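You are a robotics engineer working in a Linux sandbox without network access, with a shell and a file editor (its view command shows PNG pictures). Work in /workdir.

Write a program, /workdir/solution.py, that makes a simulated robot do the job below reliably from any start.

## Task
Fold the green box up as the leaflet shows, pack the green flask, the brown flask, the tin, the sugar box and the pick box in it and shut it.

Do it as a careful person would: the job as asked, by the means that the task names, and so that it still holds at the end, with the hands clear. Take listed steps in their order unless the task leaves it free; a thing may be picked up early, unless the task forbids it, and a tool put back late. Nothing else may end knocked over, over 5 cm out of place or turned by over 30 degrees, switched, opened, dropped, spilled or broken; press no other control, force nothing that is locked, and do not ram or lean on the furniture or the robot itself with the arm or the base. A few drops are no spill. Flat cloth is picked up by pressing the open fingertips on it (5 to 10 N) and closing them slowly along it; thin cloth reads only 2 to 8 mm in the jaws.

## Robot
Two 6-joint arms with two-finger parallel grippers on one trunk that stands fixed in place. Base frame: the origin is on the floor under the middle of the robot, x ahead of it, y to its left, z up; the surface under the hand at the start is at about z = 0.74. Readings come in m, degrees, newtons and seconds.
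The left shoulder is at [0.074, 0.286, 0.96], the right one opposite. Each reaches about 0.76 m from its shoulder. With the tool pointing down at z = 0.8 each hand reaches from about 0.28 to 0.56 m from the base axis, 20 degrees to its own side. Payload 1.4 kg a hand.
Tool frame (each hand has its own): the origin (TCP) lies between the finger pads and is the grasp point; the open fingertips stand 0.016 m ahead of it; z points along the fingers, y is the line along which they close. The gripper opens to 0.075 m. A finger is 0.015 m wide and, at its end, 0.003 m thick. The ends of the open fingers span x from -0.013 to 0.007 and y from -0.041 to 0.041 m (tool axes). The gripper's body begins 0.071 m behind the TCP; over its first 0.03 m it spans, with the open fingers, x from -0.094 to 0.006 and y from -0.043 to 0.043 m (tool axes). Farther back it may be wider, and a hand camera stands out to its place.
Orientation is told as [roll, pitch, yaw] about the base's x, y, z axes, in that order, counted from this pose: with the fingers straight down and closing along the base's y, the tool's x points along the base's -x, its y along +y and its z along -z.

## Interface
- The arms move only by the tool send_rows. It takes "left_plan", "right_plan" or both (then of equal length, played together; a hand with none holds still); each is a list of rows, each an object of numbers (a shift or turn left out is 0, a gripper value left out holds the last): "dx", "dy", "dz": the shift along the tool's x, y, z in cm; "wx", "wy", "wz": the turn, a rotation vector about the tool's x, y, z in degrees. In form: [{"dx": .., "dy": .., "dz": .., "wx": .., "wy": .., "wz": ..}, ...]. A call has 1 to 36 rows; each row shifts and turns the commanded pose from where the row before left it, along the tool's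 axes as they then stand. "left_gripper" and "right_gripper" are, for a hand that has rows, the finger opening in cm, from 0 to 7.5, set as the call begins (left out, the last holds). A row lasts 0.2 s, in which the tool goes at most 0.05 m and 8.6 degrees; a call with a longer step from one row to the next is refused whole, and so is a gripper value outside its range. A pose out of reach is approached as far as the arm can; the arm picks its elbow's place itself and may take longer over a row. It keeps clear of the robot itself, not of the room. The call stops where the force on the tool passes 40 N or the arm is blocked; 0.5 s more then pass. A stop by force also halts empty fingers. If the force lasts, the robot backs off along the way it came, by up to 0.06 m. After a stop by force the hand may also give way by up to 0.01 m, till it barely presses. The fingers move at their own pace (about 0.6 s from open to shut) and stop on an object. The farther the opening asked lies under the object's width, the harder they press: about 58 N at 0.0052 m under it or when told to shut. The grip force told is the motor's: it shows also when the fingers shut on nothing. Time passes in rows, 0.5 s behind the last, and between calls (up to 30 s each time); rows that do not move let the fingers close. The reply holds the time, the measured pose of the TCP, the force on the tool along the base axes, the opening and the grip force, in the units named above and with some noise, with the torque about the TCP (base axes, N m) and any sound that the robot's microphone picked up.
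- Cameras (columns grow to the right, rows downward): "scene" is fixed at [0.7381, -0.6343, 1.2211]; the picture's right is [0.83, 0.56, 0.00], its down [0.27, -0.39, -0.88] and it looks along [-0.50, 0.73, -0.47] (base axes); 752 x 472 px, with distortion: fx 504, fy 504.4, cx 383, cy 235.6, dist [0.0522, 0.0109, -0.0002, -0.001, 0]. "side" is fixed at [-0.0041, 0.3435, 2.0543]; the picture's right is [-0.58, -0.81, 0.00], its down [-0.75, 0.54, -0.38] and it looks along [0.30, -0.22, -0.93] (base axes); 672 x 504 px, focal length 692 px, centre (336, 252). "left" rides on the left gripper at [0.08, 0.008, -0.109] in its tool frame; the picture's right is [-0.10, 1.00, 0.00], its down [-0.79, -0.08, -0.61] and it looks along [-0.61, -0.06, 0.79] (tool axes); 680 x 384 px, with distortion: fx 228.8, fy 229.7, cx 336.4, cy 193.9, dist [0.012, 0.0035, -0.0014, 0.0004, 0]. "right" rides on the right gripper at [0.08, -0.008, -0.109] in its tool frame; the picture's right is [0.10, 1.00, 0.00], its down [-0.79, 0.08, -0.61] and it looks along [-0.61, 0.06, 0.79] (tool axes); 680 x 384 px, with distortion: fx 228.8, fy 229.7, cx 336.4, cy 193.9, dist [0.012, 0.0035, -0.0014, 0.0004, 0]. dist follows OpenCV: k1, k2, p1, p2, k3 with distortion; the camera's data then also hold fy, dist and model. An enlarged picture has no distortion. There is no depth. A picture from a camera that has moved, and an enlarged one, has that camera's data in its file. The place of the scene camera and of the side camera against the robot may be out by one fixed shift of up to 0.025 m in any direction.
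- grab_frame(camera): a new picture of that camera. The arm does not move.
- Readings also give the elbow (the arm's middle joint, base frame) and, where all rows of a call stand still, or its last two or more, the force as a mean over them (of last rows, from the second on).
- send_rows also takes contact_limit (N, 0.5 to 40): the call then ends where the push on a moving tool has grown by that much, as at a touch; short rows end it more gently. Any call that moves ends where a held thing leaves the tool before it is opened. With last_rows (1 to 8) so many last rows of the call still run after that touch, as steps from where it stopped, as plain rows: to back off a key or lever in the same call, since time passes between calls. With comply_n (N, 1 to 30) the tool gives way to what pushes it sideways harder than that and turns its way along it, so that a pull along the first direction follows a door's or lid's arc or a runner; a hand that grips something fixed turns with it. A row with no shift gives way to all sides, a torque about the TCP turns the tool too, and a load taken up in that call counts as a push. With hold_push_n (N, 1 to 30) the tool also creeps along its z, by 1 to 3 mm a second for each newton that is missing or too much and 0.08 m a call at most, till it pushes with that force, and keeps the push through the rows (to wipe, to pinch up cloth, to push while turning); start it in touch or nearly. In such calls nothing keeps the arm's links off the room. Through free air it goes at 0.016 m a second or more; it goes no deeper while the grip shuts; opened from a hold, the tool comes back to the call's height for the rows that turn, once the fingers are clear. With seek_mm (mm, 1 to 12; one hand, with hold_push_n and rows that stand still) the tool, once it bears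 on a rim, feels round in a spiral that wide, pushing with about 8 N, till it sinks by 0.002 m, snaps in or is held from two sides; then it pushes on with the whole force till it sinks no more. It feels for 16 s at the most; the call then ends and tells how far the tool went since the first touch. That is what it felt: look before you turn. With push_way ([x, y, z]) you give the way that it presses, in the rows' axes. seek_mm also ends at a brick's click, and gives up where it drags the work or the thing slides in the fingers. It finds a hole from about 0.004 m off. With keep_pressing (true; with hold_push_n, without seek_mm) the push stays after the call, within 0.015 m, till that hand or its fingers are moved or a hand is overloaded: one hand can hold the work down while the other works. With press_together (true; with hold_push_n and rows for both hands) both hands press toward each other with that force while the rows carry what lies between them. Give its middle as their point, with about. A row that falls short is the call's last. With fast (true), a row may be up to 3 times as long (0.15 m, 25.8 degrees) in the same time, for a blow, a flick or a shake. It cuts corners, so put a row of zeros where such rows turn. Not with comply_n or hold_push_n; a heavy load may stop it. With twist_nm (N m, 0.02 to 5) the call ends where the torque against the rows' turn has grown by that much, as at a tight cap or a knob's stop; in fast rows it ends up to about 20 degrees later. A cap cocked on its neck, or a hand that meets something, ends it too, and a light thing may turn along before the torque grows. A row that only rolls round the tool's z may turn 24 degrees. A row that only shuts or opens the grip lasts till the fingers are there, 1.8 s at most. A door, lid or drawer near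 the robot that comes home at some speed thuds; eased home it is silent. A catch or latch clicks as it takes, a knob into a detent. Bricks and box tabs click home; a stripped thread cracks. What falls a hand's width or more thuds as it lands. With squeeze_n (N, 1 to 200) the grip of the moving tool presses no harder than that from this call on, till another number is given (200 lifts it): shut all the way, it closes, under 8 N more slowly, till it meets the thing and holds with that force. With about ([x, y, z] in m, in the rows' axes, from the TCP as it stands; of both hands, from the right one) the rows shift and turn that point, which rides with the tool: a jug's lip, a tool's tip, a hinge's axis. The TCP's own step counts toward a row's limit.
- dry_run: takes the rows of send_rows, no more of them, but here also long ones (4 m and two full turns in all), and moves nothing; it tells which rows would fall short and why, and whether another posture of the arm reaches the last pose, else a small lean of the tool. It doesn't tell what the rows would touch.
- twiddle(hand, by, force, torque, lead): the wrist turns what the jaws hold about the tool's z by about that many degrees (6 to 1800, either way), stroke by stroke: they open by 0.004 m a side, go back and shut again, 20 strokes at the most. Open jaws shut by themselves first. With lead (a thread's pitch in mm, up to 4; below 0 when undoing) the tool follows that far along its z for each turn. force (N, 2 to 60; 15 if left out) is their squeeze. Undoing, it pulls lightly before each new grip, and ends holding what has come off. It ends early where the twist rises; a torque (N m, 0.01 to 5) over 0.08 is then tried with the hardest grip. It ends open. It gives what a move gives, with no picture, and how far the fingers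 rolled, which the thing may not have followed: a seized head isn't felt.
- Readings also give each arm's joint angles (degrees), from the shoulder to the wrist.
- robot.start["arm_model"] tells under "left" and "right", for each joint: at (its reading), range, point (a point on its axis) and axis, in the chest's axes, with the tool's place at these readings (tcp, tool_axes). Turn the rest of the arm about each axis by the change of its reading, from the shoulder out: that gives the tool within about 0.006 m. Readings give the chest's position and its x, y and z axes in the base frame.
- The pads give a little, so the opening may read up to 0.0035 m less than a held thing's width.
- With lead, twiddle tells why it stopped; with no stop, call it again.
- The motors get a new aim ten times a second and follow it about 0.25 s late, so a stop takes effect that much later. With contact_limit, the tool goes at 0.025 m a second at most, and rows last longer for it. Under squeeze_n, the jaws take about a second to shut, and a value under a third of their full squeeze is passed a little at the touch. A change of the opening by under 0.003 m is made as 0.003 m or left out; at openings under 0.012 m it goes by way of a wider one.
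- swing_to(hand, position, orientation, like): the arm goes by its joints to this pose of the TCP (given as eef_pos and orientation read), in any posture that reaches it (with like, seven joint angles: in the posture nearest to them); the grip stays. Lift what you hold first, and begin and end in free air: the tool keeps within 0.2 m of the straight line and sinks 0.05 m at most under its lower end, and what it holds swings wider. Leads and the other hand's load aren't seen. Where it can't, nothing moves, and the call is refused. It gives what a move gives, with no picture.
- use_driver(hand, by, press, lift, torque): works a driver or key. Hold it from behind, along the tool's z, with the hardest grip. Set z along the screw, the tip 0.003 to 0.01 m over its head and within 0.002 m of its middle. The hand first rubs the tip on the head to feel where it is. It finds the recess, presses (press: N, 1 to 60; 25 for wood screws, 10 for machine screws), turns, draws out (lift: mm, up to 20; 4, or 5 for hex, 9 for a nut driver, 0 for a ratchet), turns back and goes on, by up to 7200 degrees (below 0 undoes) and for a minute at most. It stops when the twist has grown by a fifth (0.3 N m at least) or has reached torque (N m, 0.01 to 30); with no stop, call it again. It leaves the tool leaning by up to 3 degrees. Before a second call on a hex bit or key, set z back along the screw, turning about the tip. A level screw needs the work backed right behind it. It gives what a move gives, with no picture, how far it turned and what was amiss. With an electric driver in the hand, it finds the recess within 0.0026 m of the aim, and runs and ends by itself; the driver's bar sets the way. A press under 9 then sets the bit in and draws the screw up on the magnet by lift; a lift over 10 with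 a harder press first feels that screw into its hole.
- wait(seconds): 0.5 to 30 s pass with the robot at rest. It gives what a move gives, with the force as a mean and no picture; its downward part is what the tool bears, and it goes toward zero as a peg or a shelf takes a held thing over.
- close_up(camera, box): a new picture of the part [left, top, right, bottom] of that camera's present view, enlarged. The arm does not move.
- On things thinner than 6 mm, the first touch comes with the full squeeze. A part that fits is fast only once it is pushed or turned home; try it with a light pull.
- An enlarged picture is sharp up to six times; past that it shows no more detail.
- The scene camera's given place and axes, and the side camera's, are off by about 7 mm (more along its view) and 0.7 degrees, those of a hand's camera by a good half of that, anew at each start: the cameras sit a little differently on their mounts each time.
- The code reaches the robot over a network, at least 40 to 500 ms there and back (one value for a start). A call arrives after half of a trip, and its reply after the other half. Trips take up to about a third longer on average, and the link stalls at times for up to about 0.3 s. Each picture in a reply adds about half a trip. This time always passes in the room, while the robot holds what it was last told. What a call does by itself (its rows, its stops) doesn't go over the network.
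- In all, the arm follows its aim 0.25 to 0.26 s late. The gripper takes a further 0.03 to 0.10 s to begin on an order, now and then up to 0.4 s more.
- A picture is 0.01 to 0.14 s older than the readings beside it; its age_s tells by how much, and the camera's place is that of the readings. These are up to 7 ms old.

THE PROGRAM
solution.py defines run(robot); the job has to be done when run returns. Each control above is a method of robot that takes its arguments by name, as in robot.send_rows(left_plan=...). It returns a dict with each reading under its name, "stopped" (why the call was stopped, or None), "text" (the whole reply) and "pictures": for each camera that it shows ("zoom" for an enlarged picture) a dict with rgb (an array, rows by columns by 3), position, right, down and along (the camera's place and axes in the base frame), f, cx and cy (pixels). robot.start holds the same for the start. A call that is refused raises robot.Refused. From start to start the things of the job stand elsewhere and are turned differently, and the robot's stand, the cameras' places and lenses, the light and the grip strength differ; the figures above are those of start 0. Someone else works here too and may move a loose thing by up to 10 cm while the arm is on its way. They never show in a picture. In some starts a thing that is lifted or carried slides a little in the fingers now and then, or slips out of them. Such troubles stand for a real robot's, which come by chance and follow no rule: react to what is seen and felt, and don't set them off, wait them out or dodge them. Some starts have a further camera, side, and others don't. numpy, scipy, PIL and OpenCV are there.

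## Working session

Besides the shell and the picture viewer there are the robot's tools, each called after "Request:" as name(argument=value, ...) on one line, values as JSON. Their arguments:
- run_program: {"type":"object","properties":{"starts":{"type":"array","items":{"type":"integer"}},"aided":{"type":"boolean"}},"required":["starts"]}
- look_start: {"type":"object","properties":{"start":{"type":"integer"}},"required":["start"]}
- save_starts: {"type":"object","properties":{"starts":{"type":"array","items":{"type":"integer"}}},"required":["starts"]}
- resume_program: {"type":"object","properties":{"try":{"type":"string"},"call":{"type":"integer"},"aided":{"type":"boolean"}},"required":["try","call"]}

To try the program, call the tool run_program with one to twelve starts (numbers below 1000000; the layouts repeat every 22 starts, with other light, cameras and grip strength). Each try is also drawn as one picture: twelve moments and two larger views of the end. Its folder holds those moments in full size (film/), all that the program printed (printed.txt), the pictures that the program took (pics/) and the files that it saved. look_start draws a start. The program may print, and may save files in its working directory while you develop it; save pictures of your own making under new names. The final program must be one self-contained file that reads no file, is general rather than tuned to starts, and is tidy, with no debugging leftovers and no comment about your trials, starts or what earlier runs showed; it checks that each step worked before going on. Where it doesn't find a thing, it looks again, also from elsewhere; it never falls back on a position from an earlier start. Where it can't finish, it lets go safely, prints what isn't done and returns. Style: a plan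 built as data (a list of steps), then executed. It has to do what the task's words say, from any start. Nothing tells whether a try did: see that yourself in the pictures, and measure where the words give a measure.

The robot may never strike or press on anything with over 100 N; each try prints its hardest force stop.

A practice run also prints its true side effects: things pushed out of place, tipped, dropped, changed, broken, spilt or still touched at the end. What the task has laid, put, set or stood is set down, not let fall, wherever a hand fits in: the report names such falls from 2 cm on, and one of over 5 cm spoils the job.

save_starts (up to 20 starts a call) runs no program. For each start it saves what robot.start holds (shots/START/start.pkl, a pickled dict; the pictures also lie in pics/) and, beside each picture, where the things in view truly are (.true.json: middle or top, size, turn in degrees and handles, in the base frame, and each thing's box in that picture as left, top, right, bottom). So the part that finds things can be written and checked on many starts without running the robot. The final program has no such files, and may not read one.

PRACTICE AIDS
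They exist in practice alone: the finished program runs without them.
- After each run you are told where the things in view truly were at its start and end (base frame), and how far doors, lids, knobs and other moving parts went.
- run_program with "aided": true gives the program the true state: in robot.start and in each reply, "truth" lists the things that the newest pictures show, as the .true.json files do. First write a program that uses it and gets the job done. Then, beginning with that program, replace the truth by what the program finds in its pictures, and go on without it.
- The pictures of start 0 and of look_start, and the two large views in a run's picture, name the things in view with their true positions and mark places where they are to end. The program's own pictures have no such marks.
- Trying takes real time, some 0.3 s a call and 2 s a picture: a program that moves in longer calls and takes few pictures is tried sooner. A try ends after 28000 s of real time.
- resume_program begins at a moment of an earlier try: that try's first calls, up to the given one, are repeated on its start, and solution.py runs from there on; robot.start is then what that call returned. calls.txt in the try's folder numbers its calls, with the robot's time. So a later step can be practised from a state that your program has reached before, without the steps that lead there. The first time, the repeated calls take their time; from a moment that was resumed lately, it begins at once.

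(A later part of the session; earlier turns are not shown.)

```bash
cd /workdir && cat dev/rig.py dev/mk.sh dev/mock.py dev/lib2.py dev/t1.py; sed -n 100,189p dev/job.py; ls runs | tail -20
```

```text
# ======== dev rig
import pickle, sys, time, traceback, os
def true_name(n): return n[10:].replace("left", "far").replace("right", "near").replace("lid wing", "wing").replace("lid flap", "flap").replace(" side", "").replace("wall top", "top").replace(" wall", "")
def short(n): return "".join(w[0] for w in n.split()).upper() if " " in n else n
class Proxy:
    def __init__(s, robot): s.r, s.n, s.start, s.Refused, s.truth = robot, 0, robot.start, robot.Refused, robot.start.get("truth", [])
    def __getattr__(s, name):
        def call(**a):
            s.n += 1; r = getattr(s.r, name)(**a); s.truth = r.get("truth", []); return r
        return call
class Rig(Job):
    off = None
    def __init__(s, robot):
        super().__init__(Proxy(robot)); s.told = {}; s.shots = []; s.out = open("trace.txt", "w"); s.tB = None; s.tA = {}; s.tG = {}
    def say(s, *a):
        st = [f for f in traceback.extract_stack() if f.name not in ("say", "send", "take", "go", "work", "travel", "call", "look", "sight", "dwell", "<genexpr>", "<lambda>", "note")]
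        print(s.robot.n, st[-1].name, *a, file=s.out, flush=True)
    def truth(s):
        for t in s.robot.truth:
            if t["name"] == "green box": s.tB = planar(*t["centre"][:2], FLOOR, t["yaw"] + 180); s.tilt = t["tilt"]
            elif "now" in t and t["name"].startswith("green box"): s.tA[true_name(t["name"])] = t["now"]
            elif t["name"] in GOODS: s.tG[t["name"]] = t
        new = {k: round(v) for k, v in s.tA.items() if abs(v - s.told.get(k, 0)) > 1.6}; s.told.update(new); box = ""
        if s.off is not None and s.tB is not None:
            D = inv(s.B) @ s.off @ s.tB; box = "box %.0f %.0f %.0f%s" % (*D[:2, 3] * 1000, yaw_of(D), " t%d" % s.tilt if s.tilt > 1 else "")
        return box + " " + " ".join("%s=%d" % (short(k), v) for k, v in new.items())
    def send(s, poses, options): s.moved = list(poses); return super().send(poses, options)
    def take(s, reply):
        super().take(reply); h = s.moved[0]; I = inv(s.B) if s.B is not None else np.eye(4); at = s.load[h][3:]; p = apply(I @ s.now(h), at); r = lambda v: " ".join("%.0f" % x for x in v)
        s.say(h[0].upper(), r(p * 1000), "e", r((p - apply(I @ s.goal(h), at)) * 1000), "F", r(I[:3, :3] @ s.felt(h)) if not reply["stopped"] else "-", "w%.0f" % (s.width(h) * 1000), s.truth(), reply.get("heard") or "", reply["stopped"] or "")
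    def sight(s, camera):
        si = super().sight(camera); s.truth_text = s.truth(); s.last_sight = si
        s.shots.append(dict(n=s.robot.n, camera=camera, picture={k: v for k, v in si.picture.items() if k != "rgb"}, C=si.C, hands=[(s.now(h), s.width(h)) for h in HANDS], B=s.B, angles=dict(s.angles), tB=None if s.off is None or s.tB is None else s.off @ s.tB, tA=dict(s.tA), tG=dict(s.tG), off=s.off, by=[f.name for f in traceback.extract_stack()[-5:-1]]))
        fit = si.fit; si.fits = []
        def logged(*a, **k): si.fits.append(fit(*a, **k)); return si.fits[-1]
        si.fit = logged; return si
    def look(s, h, changed=(), search=False):
        ok = super().look(h, changed, search); fits = s.last_sight.fits; f = next((f for f in fits if f.place is s.B), max(fits, key=lambda f: f.merit)); s.shots[-1].update(changed=changed, search=search)
        s.say("LOOK" if ok else "BADLOOK", "n%d s%.2f c%.2f k%d" % (f.count, f.share, f.cover, len(fits)), *["%s:%.0f~%.1f/%.0f" % (short(n), f.angles[n], f.doubt[n], s.tA.get(n, -99)) for n in changed], "B %.0f %.0f %.0f" % (*s.B[:2, 3] * 1000, yaw_of(s.B)), s.truth(), s.truth_text.split(" ", 4)[-1] if s.off is not None else "")
        return ok
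    def learn(s, h, T):
        n = len(s.arm[h].seen); super().learn(h, T); A = s.arm[h]
        s.say("LEARN", h, "fail" if len(A.seen) == n else "%.1fmm %.1fdeg" % tuple(np.multiply(apart(s.last_sight.C, A.seen[-1][2]), (1000, 1))))
    def mark(s, name):
        d = {k: v for k, v in s.__dict__.items() if k not in ("robot", "reply", "shots", "out", "last_sight")}; d["arm"] = {h: a.__dict__ for h, a in s.arm.items()}; d["calls"] = s.robot.n; d["reply"] = {k: v for k, v in s.reply.items() if k != "pictures"}
        pickle.dump(d, open("ck_%s.pkl" % name, "wb")); s.say("CK", name)
    def restore(s, path):
        d = pickle.load(open(path, "rb"))
        for h, a in d.pop("arm").items(): s.arm[h].__dict__.update(a)
        s.robot.n = d.pop("calls"); s.__dict__.update(d); s.robot.start = {**s.robot.start, "pictures": dict.fromkeys(("scene", "left", "right"))}
def run(robot):
    g = Rig(robot); t0 = time.time(); notes = []
    try:
        if RESUME: g.restore("/workdir/runs/" + RESUME)
        for i, step in list(enumerate(PLAN))[FIRST:LAST]:
            g.say("STEP", i, step.what); ok = g.carry_out(step)
            if i == 0 and g.tB is not None: g.off = g.B @ inv(g.tB); g.say("ARMS", *[np.round(a.x[:9], 1) for a in g.arm.values()], np.round(g.room, 3))
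            notes += ["%s=%.0f" % (short(n), g.tA.get(n, -99)) for n in step.least]
            if not ok: print("GAVE UP at", i); break
            g.mark(i + 1)
        if LAST is None or LAST >= len(PLAN): g.back_off()
    except Exception as e: print("CRASH", repr(e), [(t.name, t.lineno) for t in traceback.extract_tb(e.__traceback__)][-4:])
    print(*notes, "calls", g.robot.n, "sim %.0f real %.0f" % (g.reply["time_s"], time.time() - t0)); pickle.dump(g.shots, open("shots.pkl", "wb"))
#!/bin/bash
# mk.sh final | mk.sh [LAST] [RUNDIR FIRST] [extra.py]
cd /workdir; cat src/*.py > solution.py
[ "$1" = final ] && exit
cat dev/rig.py >> solution.py
if [ -n "$2" ]; then d=$(basename $(ls -d runs/$2*)); echo "RESUME, FIRST, LAST = '$d/ck_$3.pkl', $3, ${1:-None}" >> solution.py; echo $d $(grep " CK $3\$" runs/$d/trace.txt); else echo "RESUME, FIRST, LAST = None, 0, ${1:-None}" >> solution.py; fi
[ -n "$4" ] && cat $4 >> solution.py
python -m py_compile solution.py
"""Ideal robot and ideal eyes, to catch crashes and reach problems: mock.py starts..."""
import sys, os, glob, json, pickle, io, contextlib, time, traceback
ns={}; exec(compile(open('/workdir/solution.py').read(),'solution.py','exec'),ns); globals().update(ns)
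os.makedirs('/tmp/mock',exist_ok=True); os.chdir('/tmp/mock')
class R:
    class Refused(Exception): pass
    def __init__(s,k):
        s.start=pickle.load(open('/workdir/shots/%d/start.pkl'%k,'rb')); s.cmd={h:read_pose(s.start,h) for h in HANDS}; s.r=dict(s.start); s.rows=0; s.low=9; s.T={}; s.margin=(99,'')
        for f in glob.glob('/workdir/shots/%d/pics/*.true.json'%k):
            for t in json.load(open(f))['things']: s.T[t['name']]=t
    def send_rows(s,**a):
        s.rows+=len(a.get('left_plan') or a['right_plan']); assert len(a.get('left_plan') or a['right_plan'])<=36
        for h in HANDS:
            for r in a.get(h+'_plan',[]):
                d=[r.get(x,0) for x in('dx','dy','dz','wx','wy','wz')]
                assert np.linalg.norm(d[:3])<=5 and np.linalg.norm(d[3:])<=8.6,d
                s.cmd[h]=nudge(s.cmd[h],np.r_[np.array(d[:3])/100,np.radians(d[3:])]); s.low=min(s.low,s.cmd[h][0,3])
            T=fk(h,s.job.aim[h]); s.r[h+'_eef_pos']=list(T[:3,3]); s.r[h+'_orientation']=list(Rotation.from_matrix(T[:3,:3]@DOWN).as_euler('xyz',degrees=True))
            if h+'_gripper' in a: s.r[h+'_gripper_width']=max(a[h+'_gripper']/100,.009*(a.get('squeeze_n')==30),GOODS[s.job.wanted].width*(a.get('squeeze_n',99)<20) if hasattr(s.job,'wanted') else 0)
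        return dict(s.r,pictures={},stopped=None,text='',heard='click' if a.get('squeeze_n')==30 else None)
    def wait(s,seconds): return dict(s.r,pictures={},stopped=None,text='')
class M(ns['Rig']):
    def find_flat(s): b=s.robot.r.T['green box']; return planar(*b['centre'][:2],FLOOR,b['yaw']+180)
    def learn(s,h,T): s.travel(h,s.eased(h,T),0,.09); s.arm[h].seen.append(0)
    def look(s,h,changed=(),search=False): return True
    def mark(s,n): pass
    def spot(s,h,name,near,span):
        s.wanted=name; t=s.robot.r.T[name]; X=s.goods.get(name); X=planar(*t['centre'][:2],TABLE+BOARD,t['yaw']) if X is None else X
        return X,.9*(np.linalg.norm(X[:2,3]-near[:2])<span+.01)
    def __init__(s,robot):
        super().__init__(robot); robot.job=s
    def track(s,h,ways):
        rows=super().track(h,ways); Q=np.array([r[0] for r in rows]); m=np.minimum(Q-LIMITS[:,0],LIMITS[:,1]-Q); m[:,2]=Q[:,2]-14-10; r=s.robot.r
        if m.min()<r.margin[0]: r.margin=(round(m.min()),h,'J%d'%(m.min(0).argmin()+1),*[f.name for f in traceback.extract_stack() if f.name not in('go','work','travel','track','<dictcomp>')][-2:])
        return rows
ns['Rig']=M
for k in map(int,sys.argv[1:]):
    r=R(k); t0=time.time(); print(k,end=' '); buf=io.StringIO()
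    with contextlib.redirect_stdout(buf): ns['run'](r)
    L=buf.getvalue().splitlines(); print(*dict.fromkeys(L[:-1]),L[-1][L[-1].index('calls'):][:9],'rows',r.rows,'lowx %.3f'%r.low,r.margin,'cpu %.0f'%(time.time()-t0),sep=' | ')
import os, sys, glob, pickle, time, json
for f in sorted(glob.glob('/workdir/src/[a-d]_*.py')): exec(compile(open(f).read(), f, 'exec'))
np.set_printoptions(precision=4, suppress=True, linewidth=170)
def sheet(ims, cols, name='v', k=1):
    ims=[cv2.resize(i,None,fx=k,fy=k,interpolation=cv2.INTER_AREA) for i in ims]
    h=max(i.shape[0] for i in ims); w=max(i.shape[1] for i in ims); rows=-(-len(ims)//cols)
    M=np.zeros((rows*h,cols*w,3),np.uint8)
    for j,i in enumerate(ims): M[j//cols*h:j//cols*h+i.shape[0], j%cols*w:j%cols*w+i.shape[1]]=i
    cv2.imwrite('/workdir/pics/%s.png'%name,M[:,:,::-1])
def last(k=1): return sorted(glob.glob('/workdir/runs/*'))[-k]
def load(d=None):
    d=d or last(); d=d if os.path.isdir(d) else glob.glob('/workdir/runs/'+d+'*')[0]
    return pickle.load(open(d+'/log.pkl','rb'))
def true_name(n): return n[10:].replace("left", "far").replace("right", "near").replace("lid wing", "wing").replace("lid flap", "flap").replace(" side", "").replace("wall top", "top").replace(" wall", "")
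def truth(l):
    T=l.get("truth",[]); b=[t for t in T if t["name"]=="green box"]
    return (planar(*b[0]["centre"][:2],.7414,b[0]["yaw"]+180) if b else None), {true_name(t["name"]):t["now"] for t in T if "now" in t}
def draw(s, C, B, angles, reach=3):
    im=(s.picture['rgb']*(.6+.4*s.open[...,None])).astype(np.uint8)
    i,P,slope,off,clear=s.edges(C,frames(B,angles),reach)
    for (x,y),o,c in zip(project(s.picture,C,P),off,clear): cv2.circle(im,(int(round(x)),int(round(y))),1,(255,255,0) if c>.3 and abs(o)<1.3 else (255,0,255),-1)
    return im
exec(open('/workdir/dev/lib2.py').read())
ims=[]
REL={"green flask":(0,-.069),"brown flask":(.001,-.145),"tin":(-.046,.066),"sugar box":(.044,.067),"pick box":(0,0)}
for s in (0,2,5,9,10,12,14,16,17,19,13,6):
    S=pickle.load(open('shots/%d/start.pkl'%s,'rb')); p=S['pictures']['right']; T={}
    for f in glob.glob('shots/%d/pics/*.true.json'%s):
        for t in json.load(open(f))['things']: T[t['name']]=t
    si=Sight(p,camera_pose(p),[(read_pose(S,'right'),.075)]); t0=time.time(); im=p['rgb'].copy(); out=[]
    for n,g in GOODS.items():
        X,sc=find_good(si,n,T['pick box']['centre'],.2)
        out.append('%.2f/%d/%4.0f'%(sc,X[2,3]>.745,(yaw_of(X)-T[n]['yaw']+180)%360-180))
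        P=apply(X,np.array([(1,0,0),(1,1,0),(-1,1,0),(-1,-1,0),(1,-1,0),(1,0,0),(0,0,0)])*[g.length/2,g.width/2,0]+[0,0,g.height])
        cv2.polylines(im,[np.round(project(p,si.C,P)).astype(np.int32)],False,(0,255,255) if sc>.35 else (255,0,255),1)
    print(s,*out,'%.1fs'%(time.time()-t0)); c=project(p,si.C,np.array(T['pick box']['centre'])); x=int(np.clip(c[0]-150,0,380)); ims.append(im[:240,x:x+300])
sheet(ims,4,k=1.25)
L=load('057')
for l in L:
    if l['tag'].startswith('hover'):
        h=list(l['pictures'])[0]; n=l['tag'][6:]; si=Sight(l['pictures'][h],l['T'][h]@l['mount'][h],[(l['T'][h],l[h+'_gripper_width'])]); X,sc=find_good(si,n,l['T'][h][:3,3],.12)
        G=inv(X)@l['goal'][h]; print(h,n,'%.2f'%sc,X[2,3],np.round(apply(G,TIP)[:2]*1000,1),'%.1f'%((yaw_of(G@pose(DOWN))+90)%180-90))
        self.go(**{h: self.over(h, at(start, .035))}, grips={h: .035}); self.settle(h)
        self.go(**{h: Way(at(start), speed=.05)}); self.go(grips={h: .004}); self.show(h, "fork", [name, side])
        self.go(**{h: [Way(at(a)) for a in np.linspace(start, peak, 11)[1:]]}); self.show(h, "turned", [name, side])
        self.take(self.robot.wait(seconds=5)); self.show(h, "dwelt", [name, side])
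        self.go(**{h: [Way(at(a)) for a in np.linspace(peak, 80, 6)[1:]]})
        self.go(**{h: [Way(None), Way(at(80, .05))]}, grips={h: .014}); self.show(h, "free", [name, side])
        self.angles[name] = peak - 60
    def press_ear(self, h, name, peak=163):
        """Presses the turned ear on toward its side wall with the shut fingers."""
        side = name.split()[0]; s = 1 if side == "far" else -1; start = self.angles[name]
        c = Crease(frames(self.B, {side: 89}), name, s * .1454); down = -np.sign(c.axis[2]) * c.axis
        def at(a, gap=0, z=0, push=0): return Way(tip_pose(tool(down, s * c.out(a)), c.at + c.out(a) * (.034 + s * .004) - c.inward(a) * (.008 + gap) - down * z), c.inward(a) * push)
        self.go(**{h: self.over(h, at(start, .009, .025).pose)}, grips={h: 0}); self.settle(h)
        self.go(**{h: [at(start, .009), at(start)] + [at(a, push=np.interp(a, (start, peak), (.5, 1.5))) for a in np.linspace(start, peak, 8)[1:]]}); self.show(h, "pressed", [name, side])
        self.take(self.robot.wait(seconds=5))
        self.go(**{h: [at(a) for a in np.linspace(peak, 85, 5)[1:]] + [at(85, .005), at(85, .005, .035)]}); self.show(h, "free", [name, side])
    def roll_in(self, h, along=-.02):
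        """Holds the upright front wall with one finger and rolls the inner wall down with the other."""
        R = self.B[:3, :3] @ attitude(180); u, v = self.B[:3, 0], self.B[:3, 1]; N = ["front", "top", "inner", "far", "far front ear", "near", "near front ear"]
        def at(roll, w, z, push=0, down=0, k=1, lean=4): return Way(tip_pose(rot(u, -roll) @ R, apply(self.B, (along, .0832 + z * np.radians(lean), z)), w / 2), -v * push - UP * down, .04, at=(0, k * w / 2, TIP[2]))
        self.go(**{h: at(45, .075, .049, 2.5)}); self.show(h, "rolled", N)
        for w in (.062, .05, .038): self.go(**{h: at(45, w, .049, 2.5)}, grips={h: w})
        self.show(h, "over", N)
        self.go(**{h: at(20, .038, .046, 1.5, 3, -1)}); self.show(h, "20", N)
        self.go(**{h: at(0, .038, .043, 0, 4, -1)}); self.show(h, "down", N)
        for w, z in ((.031, .03), (.024, .018)):
            self.go(**{h: at(0, w, z, 0, 4, -1)}, grips={h: w}); self.show(h, "w%d" % (w * 1000), N)
        self.go(**{h: at(0, .015, .016, 0, 2, -1)}, grips={h: .015}); self.show(h, "w15", N)
        self.go(**{h: [at(0, .009, .016, lean=0), Way(None, rest=2)]}, grips={h: 0}, squeeze_n=15); self.show(h, "sq15", N)
        self.go(**{h: Way(None, rest=3)}, grips={h: 0}, squeeze_n=30); self.show(h, "sq30", N)
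    def fold_back(self, h, to, peak=72):
        """Takes the tray by its front wall and tips it over onto the lid, which stays on the table."""
        G = tip_pose(attitude(180, -15, 0), (0, .0783, .026)); c = np.array([0, -.0816, 0]); N = ["back", "lid", "front", "top", "inner"]
        def at(B, a): R = rot((1, 0, 0), a); return B @ pose(p=(0, .0011 * a, 0)) @ pose(R, c - R @ c) @ G
        self.go(**{h: self.over(h, shifted(self.B @ G, .045 * UP))}, grips={h: .035}, squeeze_n=200); self.settle(h)
        self.go(**{h: Way(self.B @ G, speed=.05)}); self.go(**{h: Way(None, rest=5)}, grips={h: 0}, squeeze_n=30); self.show(h, "grip", N)
        for part in ((10, 20, 30), (45, 60, peak)):
            self.go(**{h: [Way(at(self.B, a), -UP * 2) for a in part]}); self.show(h, "tipped", N)
        self.take(self.robot.wait(seconds=6)); self.show(h, "dwelt", N)
        self.go(**{h: [Way(at(blend(to, self.B, a / peak), a)) for a in np.linspace(peak, 0, 6)[1:]]}); self.show(h, "down", N); self.B = to
        self.go(**{h: [Way(None, rest=2), Way(shifted(to @ G, .06 * UP))]}, grips={h: .035}, squeeze_n=200); self.show(h, "free", N)
    def grip_front(self, h="left"):
        G = tip_pose(attitude(180, -15, 0), (0, .0783, .026))
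        self.go(**{h: self.over(h, shifted(self.B @ G, .045 * UP), .12)}, grips={h: .035}, squeeze_n=200); self.settle(h)
        self.go(**{h: Way(self.B @ G, speed=.05)}); self.go(**{h: Way(None, rest=5)}, grips={h: 0}, squeeze_n=30); self.show(h, "grip", ["back", "lid"])
        return G
    def on_lid(self, back, lid, r, gap=0, u=-.03, att=(180, -25, -47)):
        """The right hand's pose with its shut fingers behind the lid, r from the lid's crease."""
        def out(a): return np.array([0, -np.cos(np.radians(a)), np.sin(np.radians(a))])
        a = back + lid; p = np.array([u, -.0816, 0]) + .053 * out(back) + .1529 * out(a) - (.1529 - r) * out(max(a, 60)) + (.0045 + gap) * out(max(a, 60) - 90)
        return self.B @ tip_pose(attitude(*att), p)
    def raise_lid(self, to, peak=25):
        N = ["back", "lid", "flap"]; G = self.grip_front(); b = self.angles["back"]
        self.go(Way(to @ G, -2 * UP, .06, rest=1)); self.B = to
        self.go(right=self.over("right", self.on_lid(b, 0, .133, .025), .16), grips={"right": 0}); self.show("right", "behind", N)
        self.go(right=[Way(self.on_lid(a, 0, .133), speed=.08) for a in np.linspace(b, 90, 6)]); self.show("right", "upright", N)
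        self.go(right=[Way(self.on_lid(90, a, .133), speed=.08) for a in np.linspace(0, peak, 3)[1:]]); self.show("right", "over", N)
        self.take(self.robot.wait(seconds=6))
        self.go(right=[Way(self.on_lid(a, peak * (a - 45) / 45, .133)) for a in np.linspace(90, 45, 5)[1:]] + [Way(self.on_lid(45, 0, .133, .03))]); self.show("right", "free", N)
        self.go([Way(None, rest=2), Way(shifted(to @ G, .06 * UP))], grips={"left": .035}, squeeze_n=200)
    def grasp_for(self, h, name, X, spins=(0, 180)):
        """The grasp, in the thing's frame, that needs the least tilt."""
        best = None
        for spin, tilt in itertools.product(spins, sorted(range(-44, 31, 4), key=abs)):
            G = tip_pose(attitude(spin) @ rot((0, 1, 0), tilt), (GOODS[name].hold, 0, .006))
            fits = [self.arm[h].joints_for(shifted(Y @ G, .03 * UP)) for Y in X]
            margin = min(min(m, q[2] - 32) for q, m in fits); cost = abs(tilt) + 10 * max(0, 6 - margin) - .02 * margin
            if best is None or cost < best[0]: best = cost, G
        return best[1]
    def lift(self, h, name, X, G, height=.1):
        good = GOODS[name]
        self.go(**{h: self.over(h, shifted(X @ G, .035 * UP), height)}, grips={h: good.width + .022}, squeeze_n=200); self.settle(h); self.picture(h, "hover " + name)
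        self.go(**{h: Way(X @ G, speed=.05)}); self.go(**{h: Way(None, rest=4)}, grips={h: good.width - .012}, squeeze_n=good.squeeze); self.show(h, "gripped %.0f" % self.r[h + "_gripper_force"], ["lid"])
    def lay(self, h, name, T, height, gap=.01, shove=(0, 0, 0)):
        self.go(**{h: self.over(h, shifted(T, .03 * UP), height)}); self.settle(h); self.picture(h, "held " + name)
        self.go(**{h: [Way(T, speed=.04), Way(None, -1.5 * UP), Way(shifted(T, shove), -UP, .03)]}); self.show(h, "down", ["lid"])
        self.go(**{h: Way(None, rest=1)}, grips={h: GOODS[name].width + gap}, squeeze_n=200)
        self.go(**{h: Way(shifted(self.goal(h), .06 * UP), speed=.07)})
    def shut_lid(self):
        N = ["back", "lid", "flap", "far wing", "near wing", "far back ear"]; b, l = self.angles["back"], self.angles["lid"]
        def guide(v, z, lean): return self.B @ tip_pose(attitude(180, 0, lean), (0, v + .003, z))
        self.go(self.over("left", guide(.095, .03, 30), .12) + [Way(guide(.084, .025, 30), speed=.04)], self.over("right", self.on_lid(b, l, .133, .025), .2), grips={"left": 0, "right": 0}); self.show("right", "behind", N)
        self.go(right=[Way(self.on_lid(a, l, .133), speed=.08) for a in np.linspace(b, 88, 4)]); self.show("right", "upright", N)
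        self.go(right=[Way(self.on_lid(88, a, np.interp(a, (l, 55), (.133, .09))), speed=.08) for a in np.linspace(l, 55, 5)[1:]]); self.show("right", "over", N); self.zoom((0, 0, .08), .3)
        self.go([Way(guide(.1, .03, 30)), Way(guide(.105, .066, 22))], Way(self.on_lid(88, 71, .09), -UP * 3, .05)); self.show("right", "low", N); self.zoom((0, 0, .08), .3); self.picture("left", "v")
        self.go([Way(guide(.092, .066, 22)), Way(guide(.08, .061, 22), -self.B[:3, 1] * 2, .03), Way(guide(.07, .059, 22), -self.B[:3, 1] * 4, .03, rest=1)]); self.show("left", "flap", N); self.zoom((0, 0, .08), .3); self.picture("left", "v")
        self.go(right=Way(self.on_lid(89, 80, .09), -UP * 6, .03, rest=1)); self.show("right", "entered", N); self.zoom((0, 0, .08), .3)
        self.go([Way(guide(.085, .07, 22)), Way(guide(.11, .12, 22))]); self.show("left", "away", N)
        self.go(right=[Way(self.on_lid(90, 90, .09), -UP * 6, .03), Way(None, -UP * 14, rest=3)]); self.show("right", "home", N); self.take(self.robot.wait(seconds=6))
        self.go(right=[Way(None), Way(self.on_lid(90, 90, .09, .06))]); self.show("right", "free", N); self.take(self.robot.wait(seconds=10)); self.zoom((0, 0, .08), .3); self.show("right", "later", N)
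043_start10
043_start5
043_start7
044_start0
045_start0
046_start0
047_start0
048_start0
049_start0
050_start0
051_start0
052_start0
053_start0
054_start0
055_start0
056_start0
057_start0
058_start0
059_start0
059_start7
```

```bash
cd /workdir && cat runs/059_start7/printed.txt | head -30; grep -n "STEP\|CK" runs/059_start7/trace.txt; awk '/STEP 7/,0' runs/059_start7/trace.txt | head -90 | cut -c1-170
```

```text
Trying to find the blank and calibrate the arms: the box does not come to its place
Trying to roll the front wall in and lock it: the box is not to be seen
Backing off: stopped in row 1 (right hand): the force on the tool passed its limit at 74 N (the readings are from after the stop); the commanded pose is now the measured one
Trying to roll the front wall in and lock it: the box does not come to its place
Trying to roll the front wall in and lock it: the box does not come to its place
Trying to roll the front wall in and lock it: the box does not come to its place
GAVE UP at 8
far=86 near=86 FFE=86 NFE=86 NBE=86 FBE=84 top=74 front=18 inner=0 calls 482 sim 1329 real 1362
1:0 run STEP 0 find the blank and calibrate the arms
93:92 mark CK 1
94:92 run STEP 1 fold the far side up
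123:120 mark CK 2
124:120 run STEP 2 fold the near side up
162:157 mark CK 3
163:157 run STEP 3 turn the far front ear in
192:185 mark CK 4
193:185 run STEP 4 turn the near front ear in
207:198 mark CK 5
208:198 run STEP 5 turn the near back ear in
220:209 mark CK 6
221:209 run STEP 6 turn the far back ear in
234:221 mark CK 7
235:221 run STEP 7 crease the top of the front wall
259:244 mark CK 8
260:244 run STEP 8 roll the front wall in and lock it
221 run STEP 7 crease the top of the front wall
222 approach L -28 170 22 e -3 3 -0 F 7 -0 55 w66 box -1 -2 0   
223 approach LOOK n109 s0.81 c0.99 k1 B 424 348 1 box -0 -1 0  
224 approach L -28 169 20 e -3 2 -2 F -1 -0 -3 w66 box -0 -1 0   
225 settle L -26 168 22 e -1 1 -0 F -0 0 -0 w66 box -0 -1 0   
226 pinch L -25 191 2 e 0 -0 3 F -1 1 10 w66 box -0 -1 0   
227 pinch L -24 145 2 e 1 -0 2 F 1 -5 1 w66 box -0 -1 0   
228 pinch L -24 146 2 e 1 -0 2 F -0 -4 -21 w64 box -0 -1 0   
229 pinch L -23 129 -1 e 2 3 -2 F 16 32 50 w53 box -0 -1 0 top=30 inner=16 FFE=74  
230 pinch L -24 167 44 e 1 8 2 F 17 11 10 w75 box -0 -1 0 top=9 inner=1  
231 survey L -71 -29 214 e -1 1 4 F 1 21 -66 w0 box -0 -1 0   
232 survey LOOK n266 s0.83 c0.92 k2 top:8~2.8/9 B 424 347 1 box 1 1 1  
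233 approach L -30 167 16 e -5 3 1 F 24 -29 138 w75 box 1 1 1   
234 approach LOOK n100 s0.79 c0.99 k1 B 424 348 1 box -0 -0 1  
235 approach L -26 169 15 e -1 5 0 F -0 -0 -6 w75 box -0 -0 1   
236 settle L -25 167 16 e 0 3 1 F -1 1 -1 w75 box -0 -0 1   
237 settle L -26 165 15 e -1 1 -0 F 0 0 1 w75 box -0 -0 1   
238 sweep L -24 132 51 e 1 4 7 F -4 14 -12 w75 box -0 -0 1 front=7 top=71 inner=15  
239 sweep L -24 106 39 e 1 0 5 F -1 0 3 w75 box -0 -1 1 front=4 top=115 inner=13  
240 sweep L -24 102 37 e 1 -4 2 F -0 -2 -3 w75 box -0 -1 1 top=122 FFE=81  
241 sweep L -24 99 35 e 1 -7 1 F -0 -3 -3 w75 box -0 -1 1 top=126 FFE=84  
242 sweep L -17 115 92 e 8 1 7 F 4 -8 -36 w75 box -0 -1 1 front=1 top=74 inner=4  
243 survey L -71 -31 213 e -1 -1 3 F 4 17 -38 w0 box -0 -1 1   
244 survey LOOK n238 s0.85 c0.92 k2 top:78~1.4/74 B 424 347 1 box 1 0 1  
244 mark CK 8
244 run STEP 8 roll the front wall in and lock it
245 approach L -24 136 23 e -4 2 1 F 8 -19 69 w66 box 1 0 1   
246 approach LOOK n172 s0.85 c0.86 k1 B 425 349 1 box -1 -2 0  
247 approach L -20 137 22 e 0 3 -1 F -1 -1 -8 w66 box -1 -2 0   
248 settle L -18 135 22 e 2 1 -0 F -1 0 -1 w66 box -1 -2 0   
249 pinch L -16 136 2 e 4 -2 3 F -1 5 18 w66 box -1 -2 0   
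250 pinch L -16 90 2 e 4 -2 2 F 0 -5 0 w66 box -1 -2 0 top=78  
251 pinch L -16 90 2 e 4 -2 2 F -0 -4 -20 w62 box -1 -2 0 top=86  
252 pinch L -15 74 -1 e 5 1 -3 F 10 46 15 w50 box -1 -2 0 front=46 top=89  
253 pinch L -19 114 44 e 1 8 3 F 15 8 10 w75 box -1 -2 0 front=20 top=74  
254 survey L -48 -9 219 e 22 21 9 F -0 22 -115 w2 box -21 -35 4 t59 front=42 top=3 inner=-8  
255 survey BADLOOK n114 s0.42 c0.90 k10 front:23~4.3/42 B 425 349 1 box -21 -35 4 t59  t59 
256 survey L 51 14 225 e 51 -16 15 F -28 -8 21 w24 box 55 -83 -32 t48 lid=5 front=18 top=33 inner=1  
257 survey BADLOOK n41 s0.13 c0.74 k10 front:123~14.2/18 B 425 349 1 box 55 -84 -33 t48  t48 
258 back_off L 29 24 219 e 29 -6 9 F - w44 box 63 -56 -26 t11 lid=-1 back=12  stopped in row 1 (right hand): the force on the tool passed its limit at 74 N (the readings 
259 back_off R -68 -275 52 e -1 -1 -3 F 3 7 -14 w20 box 64 -55 -26   
260 park R -111 -648 213 e -2 -1 4 F 14 42 -28 w20 box 64 -55 -26   
261 survey L -53 -39 211 e 17 -9 1 F 3 20 13 w0 box 64 -55 -26   
262 survey LOOK n247 s0.91 c0.98 k10 front:16~2.7/19 inner:-35~4.5/0 B 488 297 -25 box 2 -0 1  
263 approach L 29 5 30 e 29 5 9 F -15 -4 -5 w75 box 2 -0 1   
264 approach BADLOOK n34 s0.51 c1.00 k1 B 488 297 -25 box 2 -0 1  
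265 park L -233 71 195 e 10 -6 -4 F 17 -3 -35 w75 box 2 -0 1   
266 survey L -49 -34 217 e 21 -4 7 F -20 22 -83 w0 box 2 -0 1   
267 survey LOOK n272 s0.91 c0.93 k1 B 491 298 -25 box -0 -3 1  
268 park L -236 70 192 e 9 -5 -6 F 15 -8 43 w0 box -0 -3 1   
269 approach L 30 2 30 e 30 2 9 F -30 20 -58 w75 box -0 -3 1   
270 approach L 32 3 29 e 32 3 8 F -3 2 -20 w75 box -0 -3 1   
271 settle L -5 -9 5 e -5 -9 -16 F 5 0 28 w75 box -1 -3 1   
272 settle L 35 14 47 e 35 14 26 F -3 1 -52 w75 box -1 -3 1   
273 drag L 31 8 2 e 31 8 1 F -12 -2 -2 w75 box -1 -3 1   
274 drag L -60 24 39 e 29 8 7 F 3 -1 8 w75 box -72 5 9 back=17  
275 survey L -53 -34 214 e 17 -4 4 F 6 5 -78 w0 box 4 -12 -14   
276 survey LOOK n251 s0.89 c0.93 k5 B 428 335 -17 box 0 -3 0  
277 approach L 26 2 26 e 26 2 5 F -9 -8 68 w75 box 0 -3 0   
278 approach BADLOOK n30 s0.48 c1.00 k1 B 428 335 -17 box 0 -3 0  
279 park L -152 85 193 e 9 -7 -6 F 13 -4 -72 w75 box 0 -3 0   
280 survey L -51 -37 217 e 19 -7 7 F -12 18 -35 w0 box 0 -3 0   
281 survey LOOK n271 s0.91 c0.92 k1 B 428 337 -17 box 1 -4 1  
282 park L -152 84 190 e 10 -7 -8 F 12 -8 31 w0 box 1 -4 1   
283 approach L 28 -5 27 e 28 -5 6 F -22 16 29 w75 box 1 -4 1   
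284 approach L 28 -5 27 e 28 -5 5 F -3 2 -12 w75 box 1 -4 1   
285 settle L 1 -11 16 e 1 -11 -6 F 3 1 9 w75 box 1 -4 1   
286 settle L -3 -6 17 e -3 -6 -5 F 0 -2 2 w75 box 1 -4 1   
287 drag L 23 -0 3 e 23 -0 1 F -16 -1 -6 w74 box 1 -4 1   
288 drag L 15 12 38 e 29 3 6 F 0 1 -48 w75 box -5 3 3   
289 survey L -53 -36 211 e 17 -6 1 F 5 5 -75 w0 box 6 -8 -13   
290 survey LOOK n250 s0.88 c0.91 k5 B 423 343 -14 box 1 -2 0  
291 approach L 25 -1 27 e 25 -1 5 F -8 -8 70 w74 box 1 -2 0   
292 approach BADLOOK n32 s0.50 c1.00 k1 B 423 343 -14 box 1 -2 0  
293 park L -142 85 194 e 9 -7 -5 F 12 -4 -75 w74 box 1 -2 0   
294 survey L -51 -36 212 e 19 -6 2 F -12 18 -31 w0 box 1 -2 0   
295 survey LOOK n274 s0.92 c0.93 k1 B 424 344 -15 box 0 -3 0  
296 park L -143 84 191 e 9 -6 -7 F 11 -9 30 w0 box 0 -3 0   
297 approach L 27 -5 25 e 27 -5 4 F -20 16 34 w75 box 0 -3 0   
298 approach L 29 -5 24 e 29 -5 3 F -3 2 -12 w75 box 0 -3 0   
299 settle L -0 -11 10 e -0 -11 -12 F 3 1 16 w75 box 0 -3 0   
300 settle L 31 10 37 e 31 10 15 F -4 -1 -35 w75 box 0 -3 0   
301 drag L 27 2 3 e 27 2 2 F -9 1 10 w74 box 0 -3 0   
302 drag L 22 7 38 e 30 3 7 F 0 2 -51 w75 box -2 -2 1   
303 survey L -52 -35 213 e 18 -5 3 F 5 4 -77 w0 box 4 -6 -12   
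304 survey LOOK n254 s0.89 c0.91 k5 B 422 345 -14 box 1 -2 0  
305 approach L 25 1 26 e 25 1 4 F -8 -8 72 w75 box 1 -2 0   
306 approach BADLOOK n22 s0.34 c1.00 k1 B 422 345 -14 box 1 -2 0  
307 park L -138 85 193 e 10 -8 -6 F 12 -4 -75 w75 box 1 -2 0   
308 survey L -53 -38 210 e 17 -8 0 F -11 18 -26 w0 box 1 -2 0   
```

```bash
cd /workdir && sed -n 40,99p dev/job.py | cut -c1-260
```

```text
        for u, v, z, spin, lean, tilt in views:
            self.go(**{h: Way(lean_pose(h, apply(self.B, (u, v, z)), tilt, spin, lean), free=True, rest=1)}); self.see_flat(h)
    def drag(self, to, press=20):
        G = tip_pose(attitude(180), (0, -.05, .0014)); down = -press * UP
        pull = down + press * .5 * unit((to @ G - self.B @ G)[:3, 3])
        self.go(self.over("left", shifted(self.B @ G, .01 * UP)) + [Way(self.B @ G, speed=.03), Way(None, down, rest=1)], grips={"left": .075})
        self.go([Way(None, pull), Way(to @ G, pull, .06, rest=1), Way(None, down), Way(None), Way(shifted(to @ G, .06 * UP))]); self.B = to
    def hold(self, h, at, att, force=20):
        T = self.B @ tip_pose(attitude(*att), (*at, .0014))
        self.go(**{h: self.over(h, shifted(T, .012 * UP)) + [Way(T, speed=.03), Way(None, -force * UP, rest=1)]}, grips={h: 0})
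    def park(self, h):
        self.go(**{h: self.over(h, PARK[h])[:3]})
    def pinch(self, h, name, along, att, peak=42, press=20, push=5, squeeze=11, length=None, height=.09, slide=.008, behind=.009):
        """Takes the flat panel between its edge and its crease and rolls it up a little."""
        c = Crease(frames(self.B, self.angles), name, along); R = self.B[:3, :3] @ attitude(*att); L = length or c.length
        s = np.sign(R[:, 1] @ c.flat); w = L + behind; edge = c.at + c.flat * L - UP * THICK / 2; down = -press * UP - c.flat * push
        def bear(k): return (0, -s * k * w / 2, TIP[2])
        def landing(roll, gap, z=0): return tip_pose(rot(c.axis, roll) @ R, edge + c.flat * gap + UP * z, s * w / 2)
        def rolled(roll, z=0): return tip_pose(rot(c.axis, roll) @ R, c.at - c.flat * behind + UP * (THICK / 2 + z), -s * w / 2)
        self.go(**{h: self.over(h, landing(-6, slide, .015), height) + [Way(None)]}, grips={h: w}, squeeze_n=200); self.settle(h); self.show(h, "hover", [name])
        self.go(**{h: [Way(landing(-6, slide), speed=.03), Way(None, -4 * UP, at=bear(-1)), Way(landing(-6, -.001), -4 * UP - c.flat * 4, .03, rest=1, at=bear(-1))]}); self.show(h, "slid", [name])
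        self.go(**{h: Way(rolled(-4), down, at=bear(.4))}); self.show(h, "press", [name])
        self.go(**{h: Way(None, down, rest=4, at=bear(.4))}, grips={h: L - .009}, squeeze_n=squeeze); self.show(h, "close %.0f" % self.r[h + "_gripper_force"], [name])
        self.go(**{h: [Way(rolled(r), down, at=bear(np.interp(r, (-4, -1), (.4, 1)))) for r in (*range(-3, 5), 6, 9, *np.linspace(14, peak, 6))]}); self.show(h, "roll %.0f" % self.r[h + "_gripper_force"], [name, "top", "inner"])
        held = self.width(h) > L - .0075
        self.go(**{h: [Way(None, at=bear(1)), Way(rolled(peak, .01)), Way(rolled(peak / 2, .03)), Way(rolled(0, .04))]}, grips={h: .075}, squeeze_n=200); self.show(h, "off", [name])
        self.angles[name] = 15
    def sweep(self, h, name, along, att, angles, need=3.5, cap=7, extra=0, length=None, height=.09, w=.075, only=None, dwell=8, stay=False, clear=.009, firm=0):
        """Pushes the raised panel round its crease with the inside of one finger."""
        c = Crease(frames(self.B, self.angles), name, along); R = self.B[:3, :3] @ attitude(*att); start = self.angles[name]; L = length or c.length
        y = np.sign(R[:, 1] @ c.flat) * w / 2 if w else -np.sign(R[:, 1] @ c.flat) * .003; tip = (0, y, TIP[2]); depth = min(.013, L * np.sin(np.radians(start)))
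        def at(a, gap=0):
            if a < 89: return tip_pose(R, c.at + c.out(a) * L + c.flat * (gap + .001) - UP * depth, y)
            return tip_pose(R, c.at + c.out(a) * (L - .012) - c.inward(a) * (THICK / 2 + gap), y)
        def force(a, f): return c.inward(a) * f * min(1, .2 + (a - start) / 50) - c.out(a) * np.interp(a, (45, 80), (3.5, 0))
        self.go(**{h: self.over(h, shifted(at(start, clear), .012 * UP), height)}, grips={h: w}); self.settle(h)
        ways = [Way(at(start, clear), speed=.04), Way(at(start), force(start, need), .03, at=tip)]; last = start
        for end in angles:
            self.go(**{h: ways + [Way(at(a), force(a, need), .05, at=tip) for a in np.linspace(last, end, int((end - last) / 15) + 2)[1:]]}); last = end; ways = []
            self.show(h, "sweep %d" % end, only or [name])
            if end >= 90: need = np.clip(self.felt(h) @ c.inward(end) + (extra if end == angles[-2] else 0), 1, cap)
        if stay: return
        if firm:
            def level(ways):
                self.go(**{h: ways + [Way(at(firm - 3), c.inward(163) * 8, .03, rest=1, at=tip)]})
                return apply(self.now(h), tip)[2]
            top = level([]); self.show(h, "light", only or [name, name + " front ear"])
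            for f in (22, 26, 29, 31, 33, 33):
                sunk = top - level([Way(at(firm), c.inward(163) * f, .03, rest=3, at=tip)]); self.show(h, "firm %d sunk %.1f" % (f, sunk * 1000), only or [name, name + " front ear"])
                if sunk > (L - .012) * (np.sin(np.radians(139)) - np.sin(np.radians(firm))): break
            last = firm
        self.take(self.robot.wait(seconds=dwell)); self.show(h, 'dwelt', only or [name, name + " front ear"])
        back = np.linspace(last, 90, 4)[1:]
        self.go(**{h: [Way(at(a, .002), force(a, need) * (a - 90) / (last - 90), .06, at=tip) for a in back] + [Way(at(90, .015)), Way(shifted(at(90, .015), .04 * UP))]}); self.show(h, "free", only or [name, name + " front ear"])
        self.angles[name] = last * .57
    def turn_ear(self, h, name, peak=140, lean=90):
        """Takes the ear between the fingers and turns it in about its crease."""
        side = name.split()[0]; s = 1 if side == "far" else -1
        c = Crease(frames(self.B, {side: lean}), name, s * .1354); start = self.angles.get(name, 0); down = -np.sign(c.axis[2]) * c.axis
        def at(a, z=0): return tip_pose(tool(down, s * c.out(max(a, 0))), c.at + c.out(a) * (.037 + s * .009) - down * z)
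```

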